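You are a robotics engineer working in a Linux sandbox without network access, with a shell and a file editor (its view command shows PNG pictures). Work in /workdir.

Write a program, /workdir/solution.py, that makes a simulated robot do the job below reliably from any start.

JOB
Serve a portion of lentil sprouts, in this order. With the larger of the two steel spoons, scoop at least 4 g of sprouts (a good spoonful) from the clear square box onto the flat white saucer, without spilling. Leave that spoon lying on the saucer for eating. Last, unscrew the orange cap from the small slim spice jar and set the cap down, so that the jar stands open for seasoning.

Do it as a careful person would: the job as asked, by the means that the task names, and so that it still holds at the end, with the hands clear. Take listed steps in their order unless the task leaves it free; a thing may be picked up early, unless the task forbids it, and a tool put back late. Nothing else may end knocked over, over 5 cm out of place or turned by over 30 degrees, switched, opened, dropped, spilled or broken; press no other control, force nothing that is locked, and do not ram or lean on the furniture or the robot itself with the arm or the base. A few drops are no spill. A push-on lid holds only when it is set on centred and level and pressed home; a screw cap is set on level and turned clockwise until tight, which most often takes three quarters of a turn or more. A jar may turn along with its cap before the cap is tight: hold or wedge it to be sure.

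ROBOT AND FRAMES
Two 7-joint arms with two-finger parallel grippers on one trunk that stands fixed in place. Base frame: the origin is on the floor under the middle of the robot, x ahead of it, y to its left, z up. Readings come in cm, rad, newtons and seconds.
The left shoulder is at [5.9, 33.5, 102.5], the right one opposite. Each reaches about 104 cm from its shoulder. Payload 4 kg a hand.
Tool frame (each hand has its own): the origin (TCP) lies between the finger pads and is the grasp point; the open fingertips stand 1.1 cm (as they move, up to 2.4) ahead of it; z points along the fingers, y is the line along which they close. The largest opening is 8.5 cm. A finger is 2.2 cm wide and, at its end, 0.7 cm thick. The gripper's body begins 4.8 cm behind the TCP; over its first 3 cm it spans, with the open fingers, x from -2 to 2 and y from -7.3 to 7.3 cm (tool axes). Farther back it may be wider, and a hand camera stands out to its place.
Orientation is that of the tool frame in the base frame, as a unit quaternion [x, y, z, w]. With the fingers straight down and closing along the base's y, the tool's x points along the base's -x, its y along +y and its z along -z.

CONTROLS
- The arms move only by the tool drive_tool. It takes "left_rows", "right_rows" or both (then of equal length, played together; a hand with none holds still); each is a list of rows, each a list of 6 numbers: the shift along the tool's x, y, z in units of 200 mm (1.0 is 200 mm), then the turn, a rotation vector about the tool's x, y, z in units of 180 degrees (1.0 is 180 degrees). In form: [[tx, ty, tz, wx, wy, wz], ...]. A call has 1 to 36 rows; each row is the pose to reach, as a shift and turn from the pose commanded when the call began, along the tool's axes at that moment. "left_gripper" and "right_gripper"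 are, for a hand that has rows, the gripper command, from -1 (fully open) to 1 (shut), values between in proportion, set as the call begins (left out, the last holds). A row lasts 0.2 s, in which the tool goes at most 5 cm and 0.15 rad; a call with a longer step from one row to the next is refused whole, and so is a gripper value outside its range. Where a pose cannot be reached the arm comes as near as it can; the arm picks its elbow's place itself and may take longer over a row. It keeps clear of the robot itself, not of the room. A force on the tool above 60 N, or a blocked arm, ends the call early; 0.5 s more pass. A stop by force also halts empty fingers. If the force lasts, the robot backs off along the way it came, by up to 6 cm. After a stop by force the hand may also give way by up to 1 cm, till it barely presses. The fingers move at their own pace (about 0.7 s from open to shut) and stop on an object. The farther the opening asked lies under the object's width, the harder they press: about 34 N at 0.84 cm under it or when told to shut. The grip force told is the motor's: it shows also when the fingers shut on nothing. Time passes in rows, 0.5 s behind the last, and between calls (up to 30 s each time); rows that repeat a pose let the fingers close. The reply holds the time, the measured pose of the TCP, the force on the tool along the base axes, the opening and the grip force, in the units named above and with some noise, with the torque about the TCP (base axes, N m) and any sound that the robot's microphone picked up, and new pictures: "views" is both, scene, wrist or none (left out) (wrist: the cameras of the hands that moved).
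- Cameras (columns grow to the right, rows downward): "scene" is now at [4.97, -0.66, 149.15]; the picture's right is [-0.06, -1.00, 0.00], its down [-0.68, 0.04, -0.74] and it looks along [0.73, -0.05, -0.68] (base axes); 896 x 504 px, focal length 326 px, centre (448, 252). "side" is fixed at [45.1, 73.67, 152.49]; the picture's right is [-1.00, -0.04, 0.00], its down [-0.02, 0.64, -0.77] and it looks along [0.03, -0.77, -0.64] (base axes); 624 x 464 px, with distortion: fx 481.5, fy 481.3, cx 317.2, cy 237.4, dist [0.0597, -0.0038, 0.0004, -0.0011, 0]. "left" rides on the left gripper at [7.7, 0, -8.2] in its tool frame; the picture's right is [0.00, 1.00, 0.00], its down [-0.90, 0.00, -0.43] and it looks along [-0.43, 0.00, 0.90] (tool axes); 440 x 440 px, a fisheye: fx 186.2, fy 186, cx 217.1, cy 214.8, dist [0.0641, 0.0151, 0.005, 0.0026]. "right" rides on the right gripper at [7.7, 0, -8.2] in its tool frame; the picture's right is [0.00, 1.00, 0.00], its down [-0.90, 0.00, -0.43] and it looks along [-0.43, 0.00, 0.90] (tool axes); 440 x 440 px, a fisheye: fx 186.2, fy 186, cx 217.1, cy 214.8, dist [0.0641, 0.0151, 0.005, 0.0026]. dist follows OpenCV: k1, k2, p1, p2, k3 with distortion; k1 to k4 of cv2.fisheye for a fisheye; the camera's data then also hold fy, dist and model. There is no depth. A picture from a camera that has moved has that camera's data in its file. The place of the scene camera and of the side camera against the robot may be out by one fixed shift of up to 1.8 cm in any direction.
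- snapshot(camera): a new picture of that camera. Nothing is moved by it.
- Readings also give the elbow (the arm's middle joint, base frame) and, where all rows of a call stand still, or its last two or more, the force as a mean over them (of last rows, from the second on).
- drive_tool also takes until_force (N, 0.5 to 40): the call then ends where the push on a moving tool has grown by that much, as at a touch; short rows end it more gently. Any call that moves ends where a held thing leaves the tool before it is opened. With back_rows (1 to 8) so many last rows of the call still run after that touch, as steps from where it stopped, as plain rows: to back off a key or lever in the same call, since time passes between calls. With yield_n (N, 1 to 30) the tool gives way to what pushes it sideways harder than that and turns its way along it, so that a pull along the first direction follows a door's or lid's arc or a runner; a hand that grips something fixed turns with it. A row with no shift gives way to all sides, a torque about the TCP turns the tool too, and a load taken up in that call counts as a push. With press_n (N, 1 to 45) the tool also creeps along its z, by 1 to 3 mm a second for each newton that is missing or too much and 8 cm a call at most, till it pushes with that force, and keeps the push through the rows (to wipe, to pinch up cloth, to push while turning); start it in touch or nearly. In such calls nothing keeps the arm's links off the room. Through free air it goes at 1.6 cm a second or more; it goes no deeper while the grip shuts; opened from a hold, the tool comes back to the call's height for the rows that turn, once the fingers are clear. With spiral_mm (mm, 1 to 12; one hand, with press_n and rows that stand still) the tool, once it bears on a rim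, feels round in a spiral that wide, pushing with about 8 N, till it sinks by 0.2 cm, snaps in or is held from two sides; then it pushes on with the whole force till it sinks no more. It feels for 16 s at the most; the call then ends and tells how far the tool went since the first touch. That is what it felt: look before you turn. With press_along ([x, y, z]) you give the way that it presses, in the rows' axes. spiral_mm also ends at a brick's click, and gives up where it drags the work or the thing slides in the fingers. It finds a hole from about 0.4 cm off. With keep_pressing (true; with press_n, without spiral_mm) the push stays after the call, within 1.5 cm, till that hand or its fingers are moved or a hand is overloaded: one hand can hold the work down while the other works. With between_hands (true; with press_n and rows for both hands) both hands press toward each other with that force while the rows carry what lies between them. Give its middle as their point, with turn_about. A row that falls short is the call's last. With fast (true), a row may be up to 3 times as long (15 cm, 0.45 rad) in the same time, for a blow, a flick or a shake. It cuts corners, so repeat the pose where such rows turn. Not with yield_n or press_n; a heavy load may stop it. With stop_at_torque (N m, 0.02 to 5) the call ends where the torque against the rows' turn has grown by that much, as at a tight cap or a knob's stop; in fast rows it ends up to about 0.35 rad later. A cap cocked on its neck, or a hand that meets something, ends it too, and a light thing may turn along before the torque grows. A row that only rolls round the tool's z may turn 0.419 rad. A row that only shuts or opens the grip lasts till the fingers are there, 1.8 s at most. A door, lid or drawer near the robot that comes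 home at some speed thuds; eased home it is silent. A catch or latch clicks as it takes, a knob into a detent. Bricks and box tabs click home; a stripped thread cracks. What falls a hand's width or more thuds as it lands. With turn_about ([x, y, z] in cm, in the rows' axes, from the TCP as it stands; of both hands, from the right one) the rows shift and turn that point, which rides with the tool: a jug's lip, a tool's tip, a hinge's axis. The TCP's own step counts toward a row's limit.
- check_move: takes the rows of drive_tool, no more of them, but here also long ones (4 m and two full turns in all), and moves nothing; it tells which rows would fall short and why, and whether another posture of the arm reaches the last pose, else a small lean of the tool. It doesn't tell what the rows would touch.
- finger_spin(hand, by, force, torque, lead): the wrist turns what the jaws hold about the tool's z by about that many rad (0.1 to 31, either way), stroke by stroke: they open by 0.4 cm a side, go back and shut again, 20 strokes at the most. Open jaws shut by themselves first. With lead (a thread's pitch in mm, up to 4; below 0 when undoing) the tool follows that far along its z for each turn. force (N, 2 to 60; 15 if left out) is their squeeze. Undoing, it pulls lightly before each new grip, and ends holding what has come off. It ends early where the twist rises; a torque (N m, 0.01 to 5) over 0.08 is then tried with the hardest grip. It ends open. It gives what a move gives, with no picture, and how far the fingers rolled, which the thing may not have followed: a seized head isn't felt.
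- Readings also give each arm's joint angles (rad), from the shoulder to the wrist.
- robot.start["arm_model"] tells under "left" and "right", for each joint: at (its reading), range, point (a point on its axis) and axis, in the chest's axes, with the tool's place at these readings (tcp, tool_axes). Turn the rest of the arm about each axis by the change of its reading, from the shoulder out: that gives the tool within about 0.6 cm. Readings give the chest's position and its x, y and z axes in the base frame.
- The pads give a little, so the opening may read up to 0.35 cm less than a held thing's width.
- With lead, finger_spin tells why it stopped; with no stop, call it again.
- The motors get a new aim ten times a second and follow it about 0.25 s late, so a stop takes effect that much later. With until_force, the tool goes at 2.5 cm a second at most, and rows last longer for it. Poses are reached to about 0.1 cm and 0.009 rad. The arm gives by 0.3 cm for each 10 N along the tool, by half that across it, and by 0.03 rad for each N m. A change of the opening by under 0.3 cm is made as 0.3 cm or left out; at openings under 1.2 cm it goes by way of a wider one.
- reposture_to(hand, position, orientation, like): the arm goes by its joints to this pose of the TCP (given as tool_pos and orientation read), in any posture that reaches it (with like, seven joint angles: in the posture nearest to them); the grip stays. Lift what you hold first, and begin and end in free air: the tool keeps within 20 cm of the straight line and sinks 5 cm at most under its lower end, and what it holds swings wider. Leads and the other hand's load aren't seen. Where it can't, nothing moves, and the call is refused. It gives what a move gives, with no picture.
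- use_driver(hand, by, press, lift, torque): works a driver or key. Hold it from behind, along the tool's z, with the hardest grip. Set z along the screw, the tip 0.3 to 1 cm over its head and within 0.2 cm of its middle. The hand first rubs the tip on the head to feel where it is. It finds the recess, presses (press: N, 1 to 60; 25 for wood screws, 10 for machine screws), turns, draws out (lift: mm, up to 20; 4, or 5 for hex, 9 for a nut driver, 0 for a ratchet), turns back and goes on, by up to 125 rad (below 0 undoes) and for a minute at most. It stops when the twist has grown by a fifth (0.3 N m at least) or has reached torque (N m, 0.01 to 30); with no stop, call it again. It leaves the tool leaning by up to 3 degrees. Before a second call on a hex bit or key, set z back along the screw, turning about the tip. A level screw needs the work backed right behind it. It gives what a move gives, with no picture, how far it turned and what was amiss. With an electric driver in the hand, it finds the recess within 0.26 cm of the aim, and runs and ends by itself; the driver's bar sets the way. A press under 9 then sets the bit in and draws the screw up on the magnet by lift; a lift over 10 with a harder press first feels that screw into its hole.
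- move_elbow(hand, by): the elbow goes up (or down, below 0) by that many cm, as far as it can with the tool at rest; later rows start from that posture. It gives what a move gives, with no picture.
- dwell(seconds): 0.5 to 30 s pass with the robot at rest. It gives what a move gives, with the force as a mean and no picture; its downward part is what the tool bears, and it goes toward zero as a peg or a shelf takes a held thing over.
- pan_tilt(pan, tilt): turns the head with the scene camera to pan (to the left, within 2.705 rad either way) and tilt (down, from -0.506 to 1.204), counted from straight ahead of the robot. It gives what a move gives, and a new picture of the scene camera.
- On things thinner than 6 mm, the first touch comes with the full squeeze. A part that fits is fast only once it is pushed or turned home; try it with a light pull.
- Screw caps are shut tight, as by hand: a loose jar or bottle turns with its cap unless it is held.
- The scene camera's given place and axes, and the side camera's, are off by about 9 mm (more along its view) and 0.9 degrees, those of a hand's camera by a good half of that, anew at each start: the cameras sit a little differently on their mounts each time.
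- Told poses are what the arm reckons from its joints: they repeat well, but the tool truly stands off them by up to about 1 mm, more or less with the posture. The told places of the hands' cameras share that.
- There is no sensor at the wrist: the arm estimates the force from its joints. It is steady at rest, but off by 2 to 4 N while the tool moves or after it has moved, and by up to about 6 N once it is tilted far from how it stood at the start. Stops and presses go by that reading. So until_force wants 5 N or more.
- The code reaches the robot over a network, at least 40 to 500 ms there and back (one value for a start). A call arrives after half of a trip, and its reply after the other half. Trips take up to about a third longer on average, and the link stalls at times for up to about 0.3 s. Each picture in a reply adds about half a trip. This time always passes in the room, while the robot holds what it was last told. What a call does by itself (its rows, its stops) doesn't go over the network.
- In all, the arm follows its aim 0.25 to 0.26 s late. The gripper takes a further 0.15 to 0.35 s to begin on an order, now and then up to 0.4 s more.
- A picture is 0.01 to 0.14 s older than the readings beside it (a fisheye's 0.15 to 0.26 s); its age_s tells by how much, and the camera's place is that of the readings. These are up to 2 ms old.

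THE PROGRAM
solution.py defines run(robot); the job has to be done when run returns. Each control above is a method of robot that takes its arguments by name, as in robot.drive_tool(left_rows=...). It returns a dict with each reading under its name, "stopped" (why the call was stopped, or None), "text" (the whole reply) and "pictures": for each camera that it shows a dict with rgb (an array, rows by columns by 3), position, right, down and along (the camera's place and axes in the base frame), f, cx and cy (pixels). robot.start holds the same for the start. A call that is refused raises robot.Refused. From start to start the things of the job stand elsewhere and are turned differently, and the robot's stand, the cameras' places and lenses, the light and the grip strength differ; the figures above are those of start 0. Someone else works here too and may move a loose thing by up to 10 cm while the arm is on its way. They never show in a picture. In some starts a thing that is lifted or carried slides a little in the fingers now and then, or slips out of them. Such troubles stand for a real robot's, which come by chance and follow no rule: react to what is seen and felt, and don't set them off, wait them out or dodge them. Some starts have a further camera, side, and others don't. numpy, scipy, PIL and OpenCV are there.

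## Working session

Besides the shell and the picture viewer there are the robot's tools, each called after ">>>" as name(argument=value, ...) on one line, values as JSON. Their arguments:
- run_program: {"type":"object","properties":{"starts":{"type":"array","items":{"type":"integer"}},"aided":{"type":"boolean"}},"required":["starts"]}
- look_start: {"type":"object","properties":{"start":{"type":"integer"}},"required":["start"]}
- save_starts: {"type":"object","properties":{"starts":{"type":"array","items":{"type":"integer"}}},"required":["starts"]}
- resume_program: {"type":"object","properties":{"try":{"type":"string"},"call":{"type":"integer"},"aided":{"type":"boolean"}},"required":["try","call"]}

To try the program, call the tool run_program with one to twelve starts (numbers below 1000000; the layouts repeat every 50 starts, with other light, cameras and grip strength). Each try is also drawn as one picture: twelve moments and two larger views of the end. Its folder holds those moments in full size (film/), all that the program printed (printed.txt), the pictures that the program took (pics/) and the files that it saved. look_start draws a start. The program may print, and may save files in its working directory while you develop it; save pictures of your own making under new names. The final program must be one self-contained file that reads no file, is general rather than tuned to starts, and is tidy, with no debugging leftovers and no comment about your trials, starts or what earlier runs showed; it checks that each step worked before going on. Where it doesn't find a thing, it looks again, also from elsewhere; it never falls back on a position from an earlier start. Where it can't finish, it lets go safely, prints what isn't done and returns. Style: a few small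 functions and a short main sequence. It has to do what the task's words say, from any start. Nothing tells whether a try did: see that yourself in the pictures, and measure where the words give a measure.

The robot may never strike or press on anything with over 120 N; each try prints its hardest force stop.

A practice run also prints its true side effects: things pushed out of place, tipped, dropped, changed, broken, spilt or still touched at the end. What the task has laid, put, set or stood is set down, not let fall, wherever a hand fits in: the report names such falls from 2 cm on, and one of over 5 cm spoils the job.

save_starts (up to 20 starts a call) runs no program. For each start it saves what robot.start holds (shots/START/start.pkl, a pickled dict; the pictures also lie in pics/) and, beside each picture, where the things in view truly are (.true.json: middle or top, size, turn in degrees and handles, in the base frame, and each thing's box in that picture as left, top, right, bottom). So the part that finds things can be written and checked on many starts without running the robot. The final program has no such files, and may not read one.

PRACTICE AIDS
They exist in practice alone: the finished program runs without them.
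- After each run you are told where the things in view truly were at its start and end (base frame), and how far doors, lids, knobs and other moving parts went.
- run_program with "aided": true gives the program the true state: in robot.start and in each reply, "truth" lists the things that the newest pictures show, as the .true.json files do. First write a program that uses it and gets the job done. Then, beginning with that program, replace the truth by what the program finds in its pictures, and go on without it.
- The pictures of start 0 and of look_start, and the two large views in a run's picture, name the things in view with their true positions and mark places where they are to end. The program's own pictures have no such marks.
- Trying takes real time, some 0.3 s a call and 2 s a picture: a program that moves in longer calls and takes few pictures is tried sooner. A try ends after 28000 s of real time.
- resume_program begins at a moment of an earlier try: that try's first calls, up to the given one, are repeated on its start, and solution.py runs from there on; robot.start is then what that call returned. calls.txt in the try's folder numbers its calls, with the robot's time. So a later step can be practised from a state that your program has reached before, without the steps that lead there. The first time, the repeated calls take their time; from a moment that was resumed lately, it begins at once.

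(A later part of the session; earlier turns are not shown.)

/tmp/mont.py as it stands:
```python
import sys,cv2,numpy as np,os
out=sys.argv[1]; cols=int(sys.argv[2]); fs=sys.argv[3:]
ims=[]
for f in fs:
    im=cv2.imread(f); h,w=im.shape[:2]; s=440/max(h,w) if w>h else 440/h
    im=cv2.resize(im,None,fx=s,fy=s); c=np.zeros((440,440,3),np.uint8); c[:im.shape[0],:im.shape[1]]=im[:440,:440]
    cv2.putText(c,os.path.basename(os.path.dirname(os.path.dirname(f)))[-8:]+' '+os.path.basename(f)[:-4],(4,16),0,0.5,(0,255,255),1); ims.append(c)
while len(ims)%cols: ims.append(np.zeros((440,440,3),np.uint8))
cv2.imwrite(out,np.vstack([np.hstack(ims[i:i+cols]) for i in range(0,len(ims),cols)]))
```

```bash
cd /workdir; cat src/e_room.py src/d_arm.py
```

```text
# ---------------------------------------------------------------- what stands where

BULK = {BOX: (9.6, BOX_RIM), SAUCER: (7.5, 3.0), JAR: (2.3, 10.4)}      # radius and height


class Kitchen:
    """The robot and what it knows of the things on the counter."""

    def __init__(self, robot):
        self.robot = robot
        self.left, self.right = Arm(robot, 'left'), Arm(robot, 'right')
        self.where = {}
        self.in_doubt = True                # whether things may stand otherwise than last surveyed
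        self.served = 0.0                   # grams on the saucer
        self.jar_home = None                # where the jar stood when it was first taken
        self.cap_is_off = False

    def survey(self, shapes):
        """Calibrate the hand cameras, map the bare counter and find things."""
        views = self.both_sweeps()
        for shape in shapes:
            fallen = shape is SPOON and SPOON in self.where and find_leaning(views, self.where[BOX])
            self.where[shape] = fallen or find(views, shape, WORK_MIDDLE, WORK_REACH) or self.search(shape)
        white = patches(views, china, 1.5, 5.0)
        self.bare = bare_counter(views) & ~white
        self.to_scale = distance_to(white & ~around([self.where[SAUCER].place], 10))
        self.in_doubt = False

    def sweep(self, arm):
        """Views of the arm's half of the counter from several sides; they calibrate its camera."""
        pictures = []
        for x, y, heading, lean in ((50, 42, -1.4, 0.3), (39, 24, 0.0, 0.4), (52, 10, 1.0, 0.0), (63, 18, 0.0, 0.4)):
            arm.go(Pose(at((x, y * arm.sign), 21), hand(heading * arm.sign, lean)), opening=8.5)
            self.robot.dwell(seconds=0.5)
            pictures.append(arm.view().picture)
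        mount, matches = calibrate(pictures, (56, 25 * arm.sign))
        if matches > 25:
            arm.mount = mount
        arm.stone = np.mean([View(picture).stone for picture in pictures], axis=0)
        return [View(picture, arm.mount, arm.stone) for picture in pictures]

    def both_sweeps(self):
        self.left.park()
        self.right.park()
        views = self.sweep(self.left)
        self.left.park()
        return views + self.sweep(self.right)

    def other_views(self):
        """Views from ever other places: the hands' if they are free, and the head's."""
        if self.right.rest is None:
            yield self.both_sweeps()
            self.right.park()
        for pan in (0.0, -0.45, 0.45):
            yield [View(self.robot.pan_tilt(pan=pan, tilt=0.8)['pictures']['scene'])]

    def search(self, shape):
        for views in self.other_views():
            pose = find(views, shape, WORK_MIDDLE, WORK_REACH)
            if pose:
                return pose
        raise Trouble(f'the {shape.name} is not to be seen')

    def look(self, arm, shape):
        """Find a thing again with a hand's camera; returns how far off it is from where it was expected."""
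        before, view = self.where[shape], arm.view()
        pose, rated = fit(view, shape, before)
        if rated < shape.need + 0.2:
            other = find([view], shape, before.place, (14, 14))
            if other and (rated < 0.75 * shape.need or fit(view, shape, other)[1] > rated + 0.15):
                pose = other
            elif rated < 0.75 * shape.need:
                return np.inf
        self.where[shape] = pose
        ends = np.array([[0, 0, 0], [-15 * (shape is SPOON), 0, 0]])
        return np.linalg.norm(pose.carry(ends) - before.carry(ends), axis=1).max()

    def room(self, points, but=None):
        """The least distance from points to the things that stand on the counter."""
        least = np.maximum(self.to_scale(points) + 0.5, points[:, 2] - TOP - 2).min()
        for shape, (radius, height) in BULK.items():
            if shape is not but:
                x, y, z = (points - self.where[shape].place).T
                least = min(least, np.maximum(np.hypot(x, y) - radius, z - height).min())
        return least

    def free_ground(self, vacated, radius):
        """A function that tells how much bare counter lies around places, once a thing has vacated some."""
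        return distance_to(~(self.bare | around(vacated, radius)))

    def find_again(self, arm, shape):
        """Look for a thing that is not where it was expected: from here, from higher up, and from elsewhere."""
        if np.isinf(self.look(arm, shape)):
            arm.shift(6 * UP, exact=False)
            if np.isinf(self.look(arm, shape)):
                self.where[shape] = self.search(shape)

    def approach(self, arm, shape, plan, opening=None, slack=1.5):
        """Close in on a thing, looking at it at every stage, and plan anew when it stands elsewhere.

        plan() gives the stages, as tool poses in the thing's frame, and what else it has chosen,
        which is returned.
        """
        hidden = False                      # whether the thing has proved to be there where a near view misses it
        for _ in range(6):
            stages, chosen = plan()
            for k, stage in enumerate(stages):
                arm.go(self.where[shape] @ stage, step=2.0 if k or arm.rest else 4.0, opening=opening)
                off = self.look(arm, shape)
                if off > (1.5 if k + 1 < len(stages) else slack) and not (hidden and np.isinf(off)):
                    break
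            else:
                return chosen
            arm.rise(stages[0].place[2])
            expected = self.where[shape]
            if np.isinf(off):
                self.find_again(arm, shape)
            hidden = np.isinf(off) and apart(expected.place, self.where[shape].place) < 1
        raise Trouble(f'the hand does not get to the {shape.name}')


# ---------------------------------------------------------------- arms

def hand_points(opening):
    """Points that fill the hand and wrist, in the tool frame."""
    blocks = [(-1.1, 1.1, opening / 2 + 1.2, -1, 2.3), (-1.8, 1.8, opening / 2 + 3.2, -4, -2.5),
              (-2, 2, 6 + 0.15 * opening, -9, -5.5), (-5.4, 9.8, 3, -14, -8.5),
              (-4, 7.7, 4.6, -19, -13), (-4.2, 4.2, 4.2, -36, -19)]
    return np.array([point for back, front, side, rear, tip in blocks for point in itertools.product(
        *[np.linspace(a, b, int((b - a) / 2.5) + 2) for a, b in ((back, front), (-side, side), (rear, tip))])])


class Arm:
    """One arm. Its aim is kept as place, tilt and heading, so that turns never wind the wrist past its stop."""

    def __init__(self, robot, side):
        self.robot, self.side = robot, side
        self.sign = 1 if side == 'left' else -1
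        self.shoulder = np.array([5.9, 33.5 * self.sign, 102.5])
        self.mount, self.stone = np.zeros(6), None
        self.least_width = 0.0              # below this opening, what the hand holds is gone
        self.rest = None                    # a height and a way to the place where what it holds can be let go
        self.parked_joints = None
        measured = self.read(robot.start)
        self.aim = self.numbers(measured, self.outward(measured.place) - self.sign * self.joints[6])

    def read(self, reply):
        self.width, self.joints = reply[self.side + '_grip_width'], list(reply[self.side + '_joint angles'])
        return Pose(np.array(reply[self.side + '_tool_pos'], float),
                    Rotation.from_quat(reply[self.side + '_orientation']).as_matrix())

    def outward(self, place):
        return np.arctan2(place[1] - self.shoulder[1], place[0] - self.shoulder[0])

    @staticmethod
    def numbers(pose, near_heading):
        fingers = pose.axes[:, 2]
        tilt = np.cross(fingers, UP) / np.sinc(np.arccos(np.clip(-fingers[2], -1, 1)) / np.pi)
        heading = Pose(pose.place, Rotation.from_rotvec(-tilt).as_matrix() @ pose.axes).heading
        return np.r_[pose.place, tilt[:2], near_heading + wrap(heading - near_heading)]

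    @staticmethod
    def pose_of(numbers):
        return Pose(numbers[:3], Rotation.from_rotvec([*numbers[3:5], 0]).as_matrix() @ hand(numbers[5]))

    @property
    def pose(self):
        return self.pose_of(self.aim)

    def route(self, poses, step, turn):
        aims = [self.aim]
        for pose in poses:
            change = self.numbers(pose, self.outward(pose.place)) - aims[-1]
            swing = np.linalg.norm(change[3:5]) + abs(change[5])
            count = int(max(np.linalg.norm(change[:3]) / step, swing / turn)) + 1
            aims += list(aims[-1] + np.arange(1, count + 1)[:, None] / count * change)
        return aims[1:]

    def rows(self, aims):
        back, rows = self.pose.inverse(), [np.zeros(6)]
        for aim in aims:
            step = back @ self.pose_of(aim)
            turn = Rotation.from_matrix(step.axes).as_rotvec() / np.pi
            if np.linalg.norm(turn - rows[-1][3:]) > 1:          # past a half turn: go on the same way round
                turn *= 1 - 2 / np.linalg.norm(turn)
            rows.append(np.r_[step.place / 20, turn])
        return {self.side + '_rows': [row.tolist() for row in rows[1:]]}

    def at_ease(self, pose):
        """Whether, with the elbow up, a pose lies within the arm's reach and the wrist's stops."""
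        fingers = pose.axes[:, 2]
        wrist = pose.place - 31 * fingers - self.shoulder
        span = np.linalg.norm(wrist)
        if not 30 < span < 72.3:
            return False
        side = np.cross(UP, wrist) / np.hypot(*wrist[:2])
        along = (42 ** 2 - 31.4 ** 2 + span ** 2) / (2 * span)
        elbow = (along * wrist + np.sqrt(42 ** 2 - along ** 2) * np.cross(wrist, side)) / span
        forearm = (wrist - elbow) / 31.4
        hinge = np.cross(fingers, forearm)
        roll = np.arctan2(hinge @ pose.axes[:, 0], hinge @ pose.axes[:, 1])
        return np.arccos(forearm @ fingers) < 2.0 and abs(roll) < 2.9

    def reaches(self, poses):
        """Whether the robot finds that the arm can pass through the poses from where it is."""
        try:
            return 'fall short' not in self.robot.check_move(**self.rows(self.route(poses, 40, 1.2)))['text']
        except self.robot.Refused:
            return False

    def settle(self, near_heading):
        """Let the hand come to rest, and take where it is as its aim."""
        self.aim = self.numbers(self.read(self.robot.dwell(seconds=0.5)), near_heading)

    def drive(self, aims, **extra):
        """One call through the aims. If the robot breaks it off, the hand goes on from where it has got to."""
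        for _ in range(4):
            try:
                return self.robot.drive_tool(**self.rows(aims), **extra)
            except self.robot.Refused:
                self.settle((self.aim[5] + aims[-1][5]) / 2)
                aims = aims[np.linalg.norm((aims - self.aim) * [1, 1, 1, 15, 15, 15], axis=1).argmin():]
        raise Trouble(f'the robot refuses to move the {self.side} hand')

    def go(self, *poses, step=4.0, turn=0.14, opening=None, touch=None, press=None, at_once=36, exact=True):
        """Move through the poses, pressing down with `press` (N) if given.

        With `touch` (N) the move may end early at a touch; returns whether it did.
        """
        aims = self.route(poses, step, turn)
        aims.append(aims[-1])
        extra = {} if touch is None else {'until_force': touch}
        if press is not None:
            extra.update(press_n=press, press_along=(-UP @ self.pose.axes).tolist())
        if opening is not None:
            extra[self.side + '_gripper'] = 1 - 2 * opening / 8.5
        for first in range(0, len(aims), at_once):
            part = aims[first:first + at_once]
            reply = self.drive(part, **extra)
            measured, stopped = self.read(reply), reply['stopped']
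            short = np.linalg.norm(measured.place - part[-1][:3]) > 1.0 or 'out of reach' in reply['text']
            astray = stopped or short or press
            self.aim = self.numbers(measured, (self.aim[5] + part[-1][5]) / 2) if astray else part[-1]
            if self.width < self.least_width:
                self.least_width = 0.0
                raise Trouble(f'the {self.side} hand has lost what it held')
            if stopped and touch is not None:
                return True
            if stopped or (short and exact):
                raise Trouble(f'the {self.side} hand was stopped: {stopped or "out of reach"}')
        return False

    def shift(self, by, **how):
        return self.go(self.pose.moved(by), **how)

    def grip(self, least, most):
        """Shut the fingers, and make sure that something of the right width is between them."""
        self.go(self.pose, self.pose, opening=0.0)
        if not least < self.width < most:
            raise Trouble(f'the {self.side} hand has shut to {self.width} cm')
        self.least_width = self.width - 0.5 if self.width < 2 else self.width - 0.25

    def release(self, gap=1.7):
        self.least_width, self.rest = 0.0, None
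        self.go(self.pose, self.pose, opening=min(self.width + gap, 8.5))

    def set_down(self, height, *way):
        """Carry what the hand holds at a height over some poses, and lower it at the last until it stands."""
        goal = way[-1]
        if np.allclose(self.numbers(goal, self.aim[5]), self.aim, atol=0.1):
            return
        self.rise(goal.place[2] - TOP + height)
        self.go(*[pose.moved(height * UP) for pose in way], step=2.0, turn=0.1, exact=False)
        if height > 4:
            self.go(goal.moved(3 * UP), step=2.0, exact=False)
        for _ in range(3):
            self.go(goal.moved(-0.8 * UP), step=0.35, touch=6, exact=False)
            if self.aim[2] < goal.place[2] + 1.0:
                break

    def put_down(self):
        """Set what the hand holds at its resting place, and let go."""
        self.set_down(*self.rest)
        self.release()
        self.shift(4 * UP, step=1.5, exact=False)

    def rise(self, height):
        if self.aim[2] < TOP + height - 0.1:
            self.shift((TOP + height - self.aim[2]) * UP, step=2.5, exact=False)

    def reposture(self, pose, like):
        """Take up the posture nearest to some joint angles at a pose, if the robot finds a way to it."""
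        try:
            self.robot.reposture_to(hand=self.side, position=pose.place.tolist(), like=like,
                                    orientation=Rotation.from_matrix(pose.axes).as_quat().tolist())
        except self.robot.Refused:
            return
        self.settle(pose.heading)

    def park(self):
        """Take the hand out of the way, and unwind the arm if it has got into another posture."""
        parked = Pose(at((30, 50 * self.sign), 24), hand(-0.9 * self.sign))
        self.rise(16)
        if self.joints[5] < 0:              # a wrist that is bent the other way turns back only where it is straight
            self.go(Pose(at((55, self.shoulder[1]), 40), hand(0.0, 1.3)), exact=False)
            self.reposture(self.pose, [0, 0, 0, 1.5, 0, 0.4, 0])
        self.go(parked, exact=False)
        self.parked_joints = self.parked_joints or self.joints
        if np.abs(np.subtract(self.joints, self.parked_joints)).max() > np.pi / 2:
            self.reposture(parked, self.parked_joints)

    def let_go(self):
        """Put down whatever the hand still holds, and take it out of the way."""
        self.settle(self.aim[5])
        self.least_width = 0.0
        if self.rest is not None and self.width > 0.15:
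            self.put_down()
        else:
            self.release()
        self.park()

    def view(self):
        return View(self.robot.snapshot(camera=self.side)['pictures'][self.side], self.mount, self.stone)

    def confirm(self, what, place):
        """Make sure that the hand's camera shows something orange where a thing has been put."""
        view = self.view()
        if not np.nanmean(view.sample(view.warm, place + ring(0.8, 8))) > 0.3:
            raise Trouble(f'the {what} is not seen where it was put')
```

```bash
cd /workdir/runs; python3 /tmp/mont.py /tmp/m2.png 5 043_start40/pics/135_right.png 043_start41/pics/121_right.png 043_start42/pics/117_right.png 043_start43/pics/111_right.png 043_start44/pics/138_right.png 043_start45/pics/200_right.png 043_start46/pics/393_right.png 043_start47/pics/181_right.png 043_start48/pics/114_right.png 043_start49/pics/110_right.png
python3 - <<'E'
import cv2,numpy as np
ims=[]
for s in range(40,50):
    im=cv2.imread(f'043_start{s}/film.png'); c=im[600:1000,0:640].copy(); cv2.putText(c,str(s),(5,18),0,0.7,(0,255,255),2); ims.append(c)
ims+= [np.zeros_like(ims[0])]*2
cv2.imwrite('/tmp/m3.png',np.vstack([np.hstack(ims[i:i+3]) for i in range(0,12,3)]))
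E
```

```text
(no output)
```

View /tmp/m2.png

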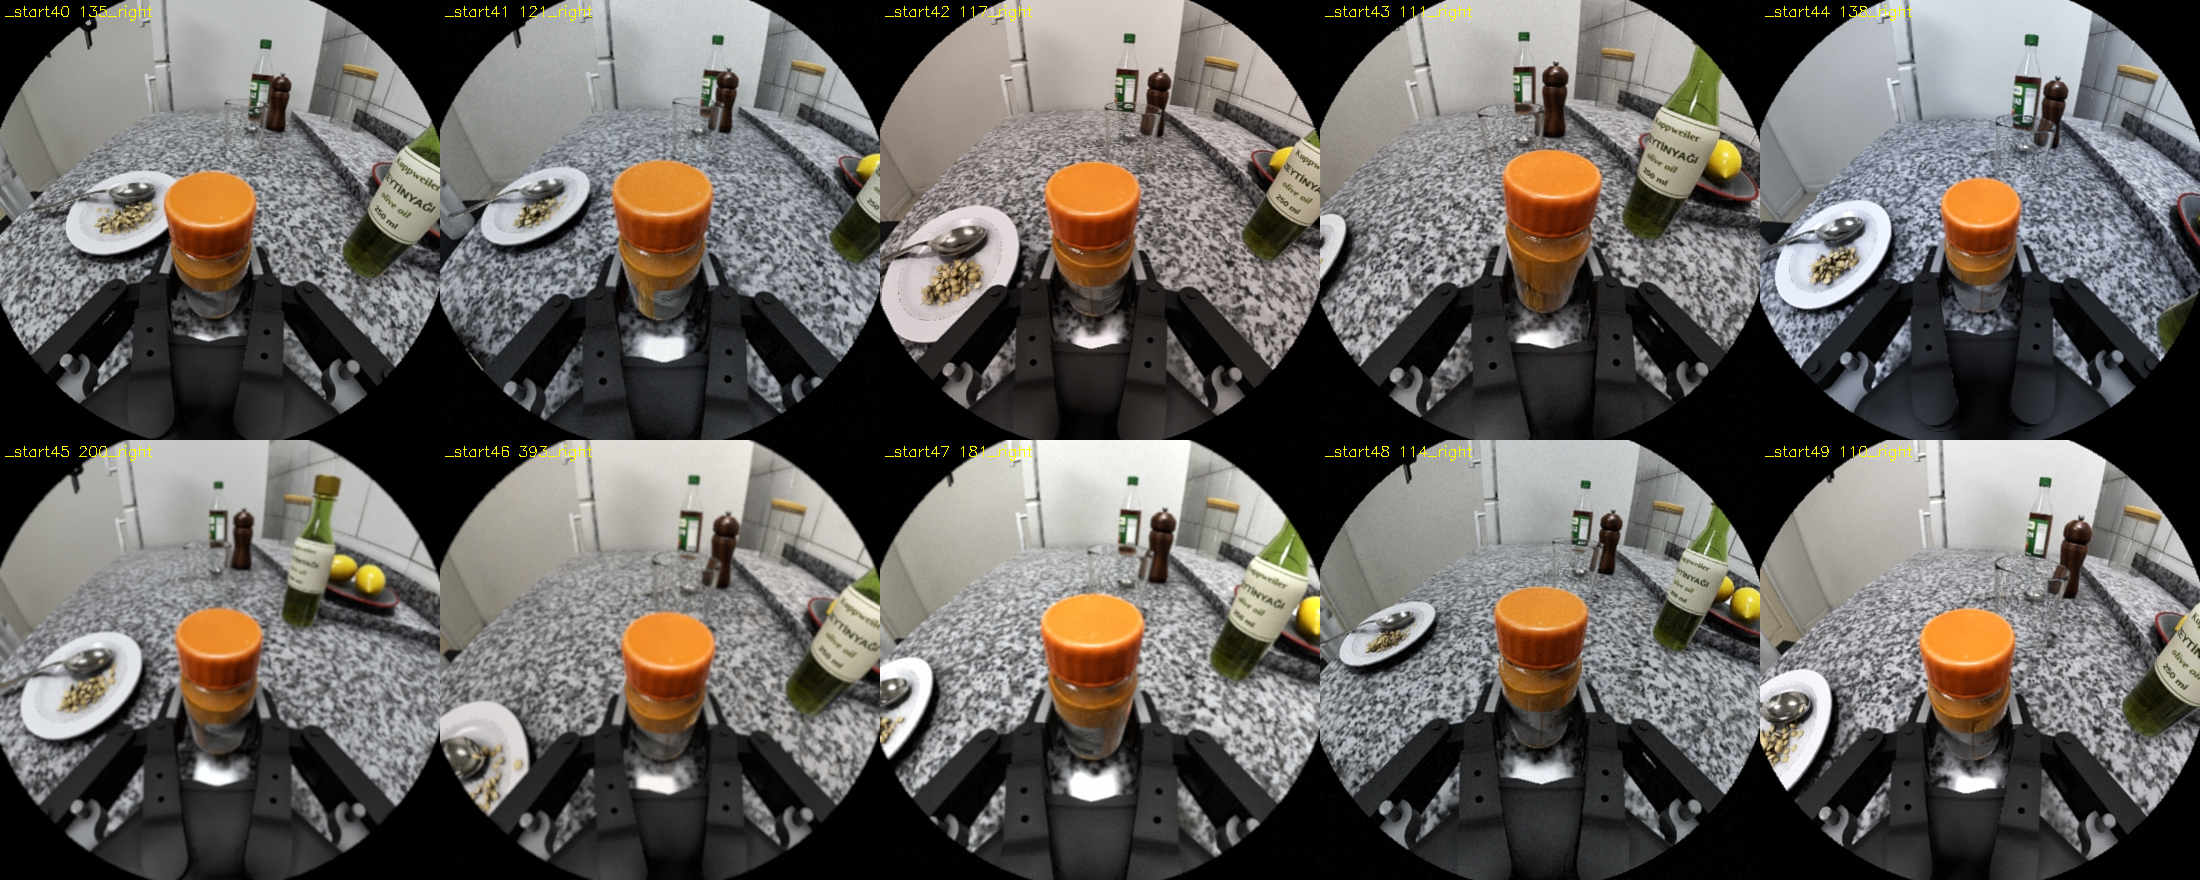

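View /tmp/m3.png

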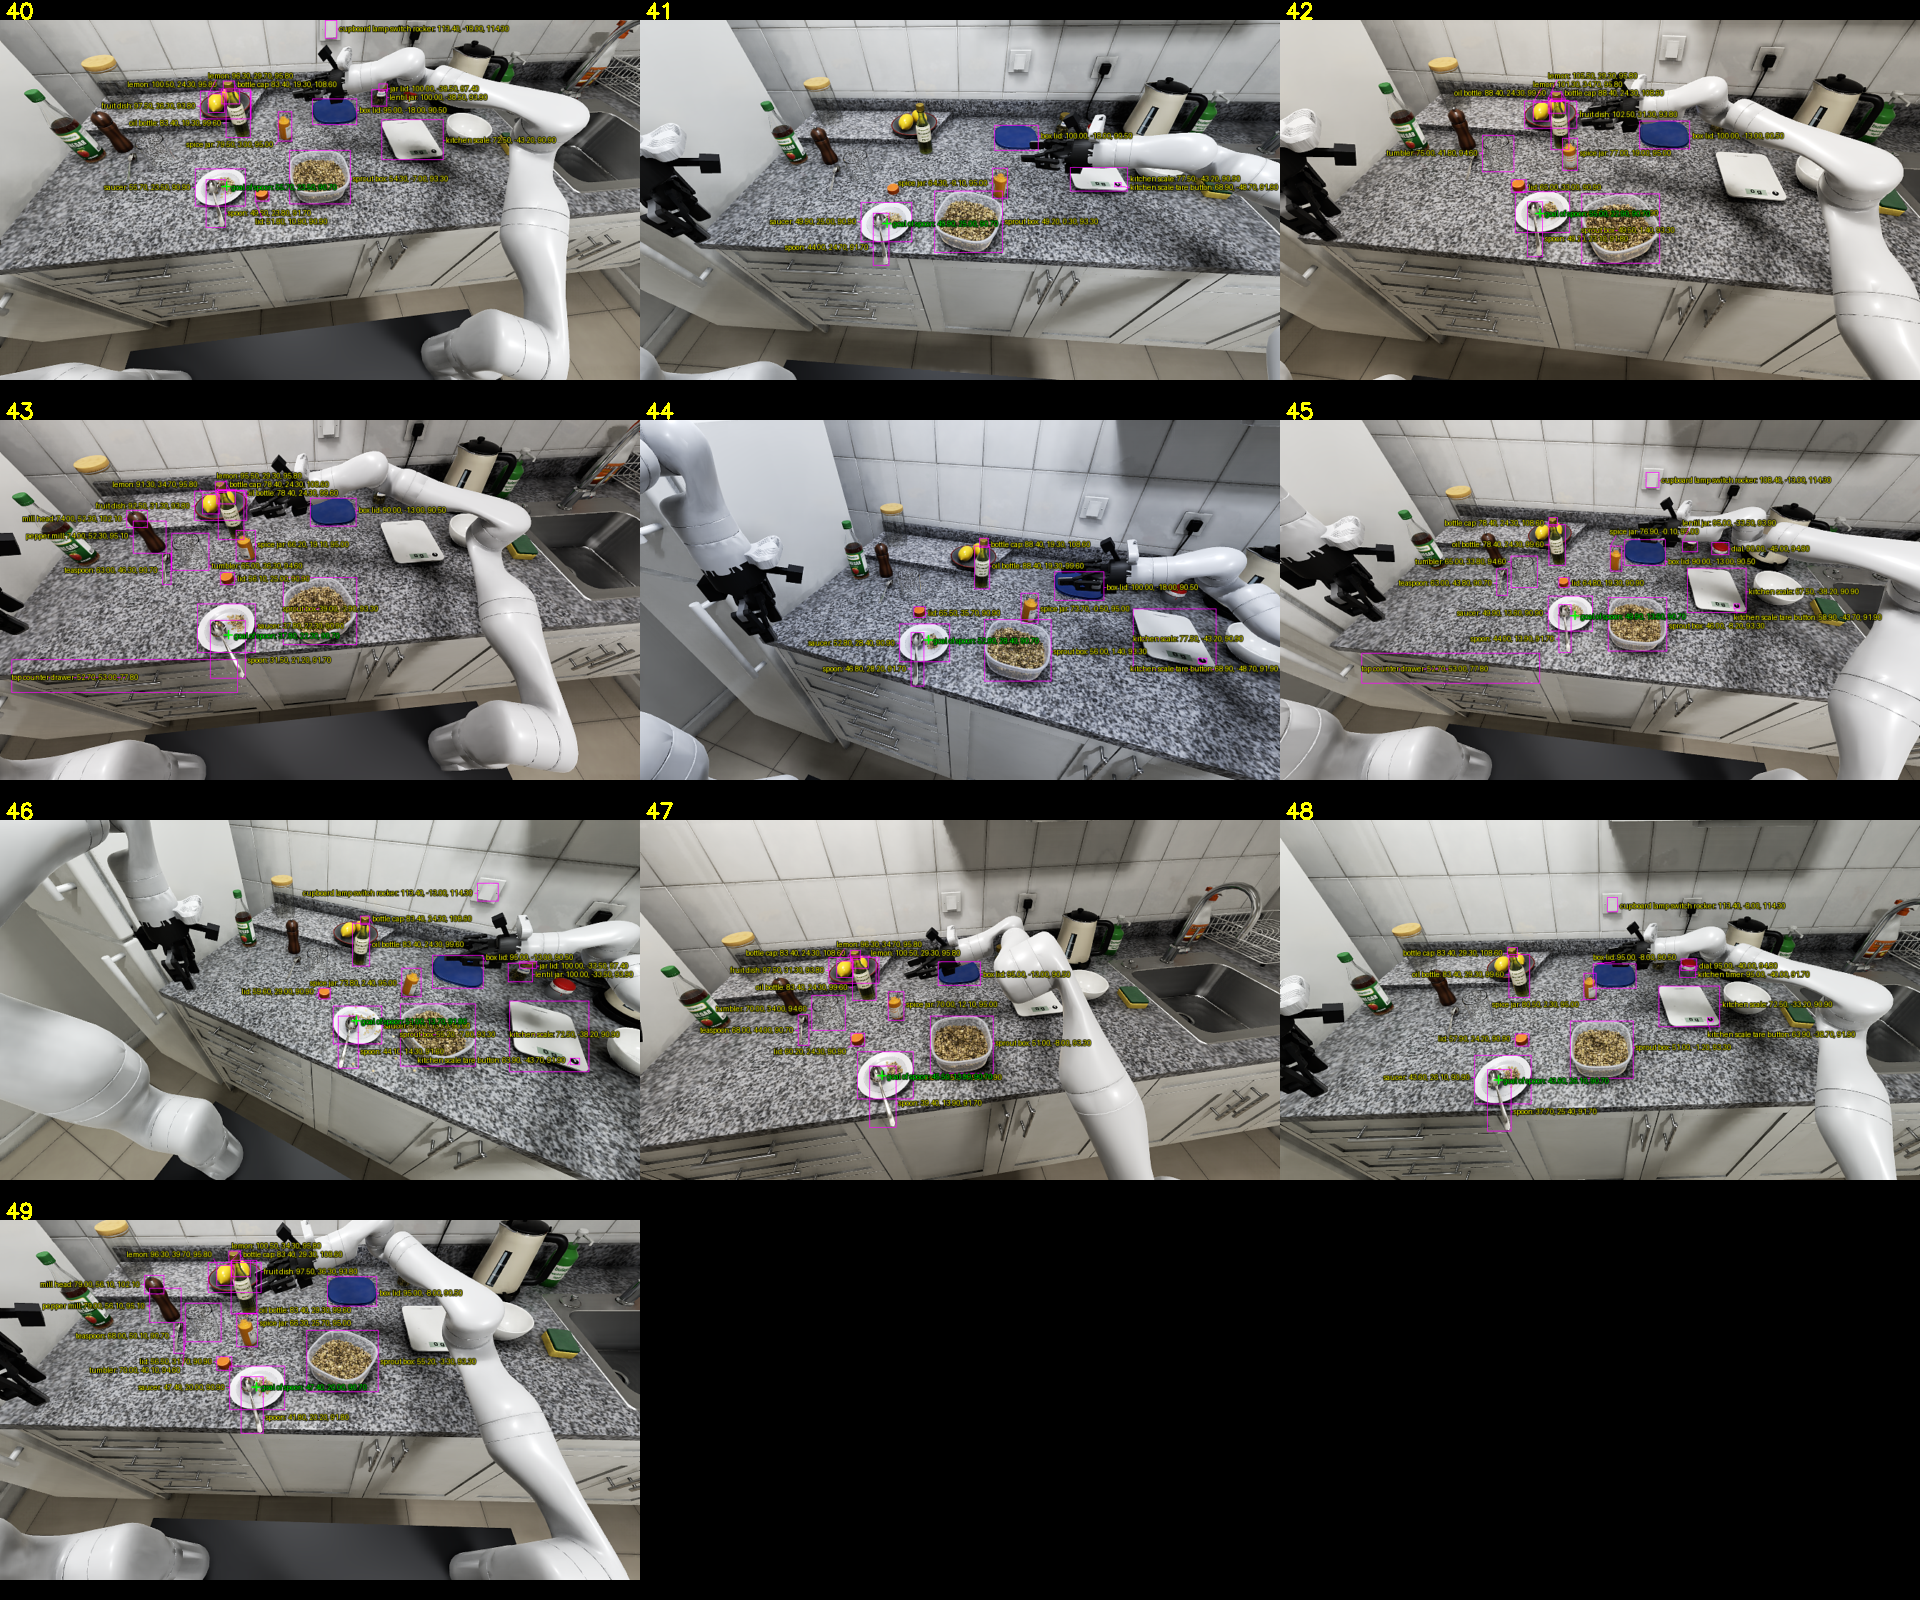

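```bash
cd /workdir/runs/043_start46/pics; python3 /tmp/mont.py /tmp/m1.png 4 352_right.png 355_right.png 357_right.png 358_right.png 364_right.png 368_right.png 370_right.png 371_right.png; cd ../..; sed -n '1,400p' 043_start45/calls.txt | awk '{printf "%s:%s:%s ", $1,$2,substr($4,1,4)} END{print ""}'; ls 043_start45/pics | grep png | tr '\n' ' '
```

```text
1:4.3:driv 2:8.7:driv 3:10.9:driv 4:12.2:dwel 5:12.4:snap 6:16.4:driv 7:17.7:dwel 8:18.0:snap 9:21.3:driv 10:22.6:dwel 11:22.9:snap 12:26.3:driv 13:27.6:dwel 14:27.9:snap 15:32.6:driv 16:34.8:driv 17:36.2:dwel 18:36.5:snap 19:40.4:driv 20:41.8:dwel 21:42.0:snap 22:45.4:driv 23:46.7:dwel 24:47.0:snap 25:50.4:driv 26:51.7:dwel 27:52.0:snap 28:76.3:chec 29:81.9:driv 30:82.2:snap 31:84.2:driv 32:84.5:snap 33:86.1:driv 34:88.4:driv 35:89.6:driv 36:91.5:driv 37:93.1:driv 38:95.1:driv 39:96.5:driv 40:104.5:driv 41:107.5:driv 42:110.4:driv 43:112.2:driv 44:113.8:driv 45:115.2:driv 46:115.5:chec 47:117.7:driv 48:118.0:snap 49:119.9:driv 50:120.2:snap 51:121.8:driv 52:124.2:driv 53:125.4:driv 54:127.2:driv 55:128.8:driv 56:130.8:driv 57:132.7:driv 58:133.0:chec 59:137.1:driv 60:137.4:snap 61:139.4:driv 62:139.7:snap 63:141.3:driv 64:141.6:snap 65:143.7:driv 66:145.8:driv 67:147.9:driv 68:149.9:driv 69:151.9:driv 70:153.9:driv 71:155.9:driv 72:157.9:driv 73:158.2:snap 74:158.6:chec 75:161.8:driv 76:162.1:snap 77:163.9:driv 78:164.2:snap 79:164.6:snap 80:165.1:chec 81:169.7:driv 82:175.3:driv 83:179.9:driv 84:180.2:snap 85:181.8:driv 86:182.1:chec 87:183.7:driv 88:184.0:snap 89:185.5:driv 90:185.8:snap 91:186.3:snap 92:186.8:chec 93:188.3:driv 94:190.6:driv 95:192.4:driv 96:194.3:driv 97:195.7:driv 98:196.0:snap 99:197.4:driv 100:197.8:chec 101:201.6:driv 102:201.9:snap 103:203.8:driv 104:204.2:snap 105:205.9:driv 106:206.2:snap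 107:208.7:driv 108:209.1:chec 109:209.5:chec 110:210.7:driv 111:214.1:driv 112:216.3:driv 113:216.6:snap 114:220.3:driv 115:221.7:dwel 116:223.5:driv 117:226.8:driv 118:228.1:dwel 119:229.3:driv 120:232.7:driv 121:234.8:driv 122:236.8:driv 123:238.4:driv 124:240.2:driv 125:244.7:driv 126:252.6:repo 127:253.9:dwel 128:255.1:driv 129:256.2:driv 130:258.4:driv 131:259.8:dwel 132:260.1:snap 133:264.0:driv 134:265.3:dwel 135:265.6:snap 136:269.0:driv 137:270.2:dwel 138:270.5:snap 139:273.9:driv 140:275.2:dwel 141:275.5:snap 142:279.9:driv 143:282.4:driv 144:283.7:dwel 145:284.0:snap 146:288.0:driv 147:289.3:dwel 148:289.6:snap 149:293.2:driv 150:294.5:dwel 151:294.8:snap 152:298.1:driv 153:299.5:dwel 154:299.8:snap 155:302.4:chec 156:306.8:driv 157:307.1:snap 158:309.1:driv 159:309.4:snap 160:311.1:driv 161:311.4:snap 162:313.6:driv 163:314.0:chec 164:314.4:chec 165:315.6:driv 166:319.0:driv 167:320.9:driv 168:321.2:snap 169:326.5:driv 170:328.1:driv 171:330.4:driv 172:334.4:driv 173:336.2:driv 174:338.6:driv 175:340.4:driv 176:342.7:driv 177:344.5:driv 178:346.7:driv 179:348.8:driv 180:351.0:driv 181:353.2:driv 182:355.4:driv 183:357.4:driv 184:359.6:driv 185:362.4:driv 186:363.6:driv 187:367.0:driv 188:369.0:driv 189:372.1:driv 190:374.1:driv 191:375.7:driv 192:376.0:snap 193:378.0:driv 194:381.9:driv 195:383.1:driv 196:386.5:driv 197:388.3:driv 198:390.1:driv 199:391.7:driv 200:393.6:driv 201:393.9:snap 202:395.7:driv 
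000_left.png 000_right.png 000_scene.png 000_side.png 006_left.png 010_left.png 014_left.png 017_left.png 023_right.png 027_right.png 031_right.png 034_right.png 040_right.png 042_right.png 063_right.png 065_right.png 077_right.png 079_right.png 082_right.png 093_right.png 096_right.png 098_right.png 100_right.png 106_right.png 110_right.png 113_right.png 114_right.png 122_right.png 126_right.png 128_right.png 130_right.png 138_right.png 160_left.png 163_left.png 167_left.png 170_left.png 175_right.png 178_right.png 181_right.png 185_right.png 188_right.png 190_right.png 192_right.png 200_right.png 227_left.png 237_right.png 
```

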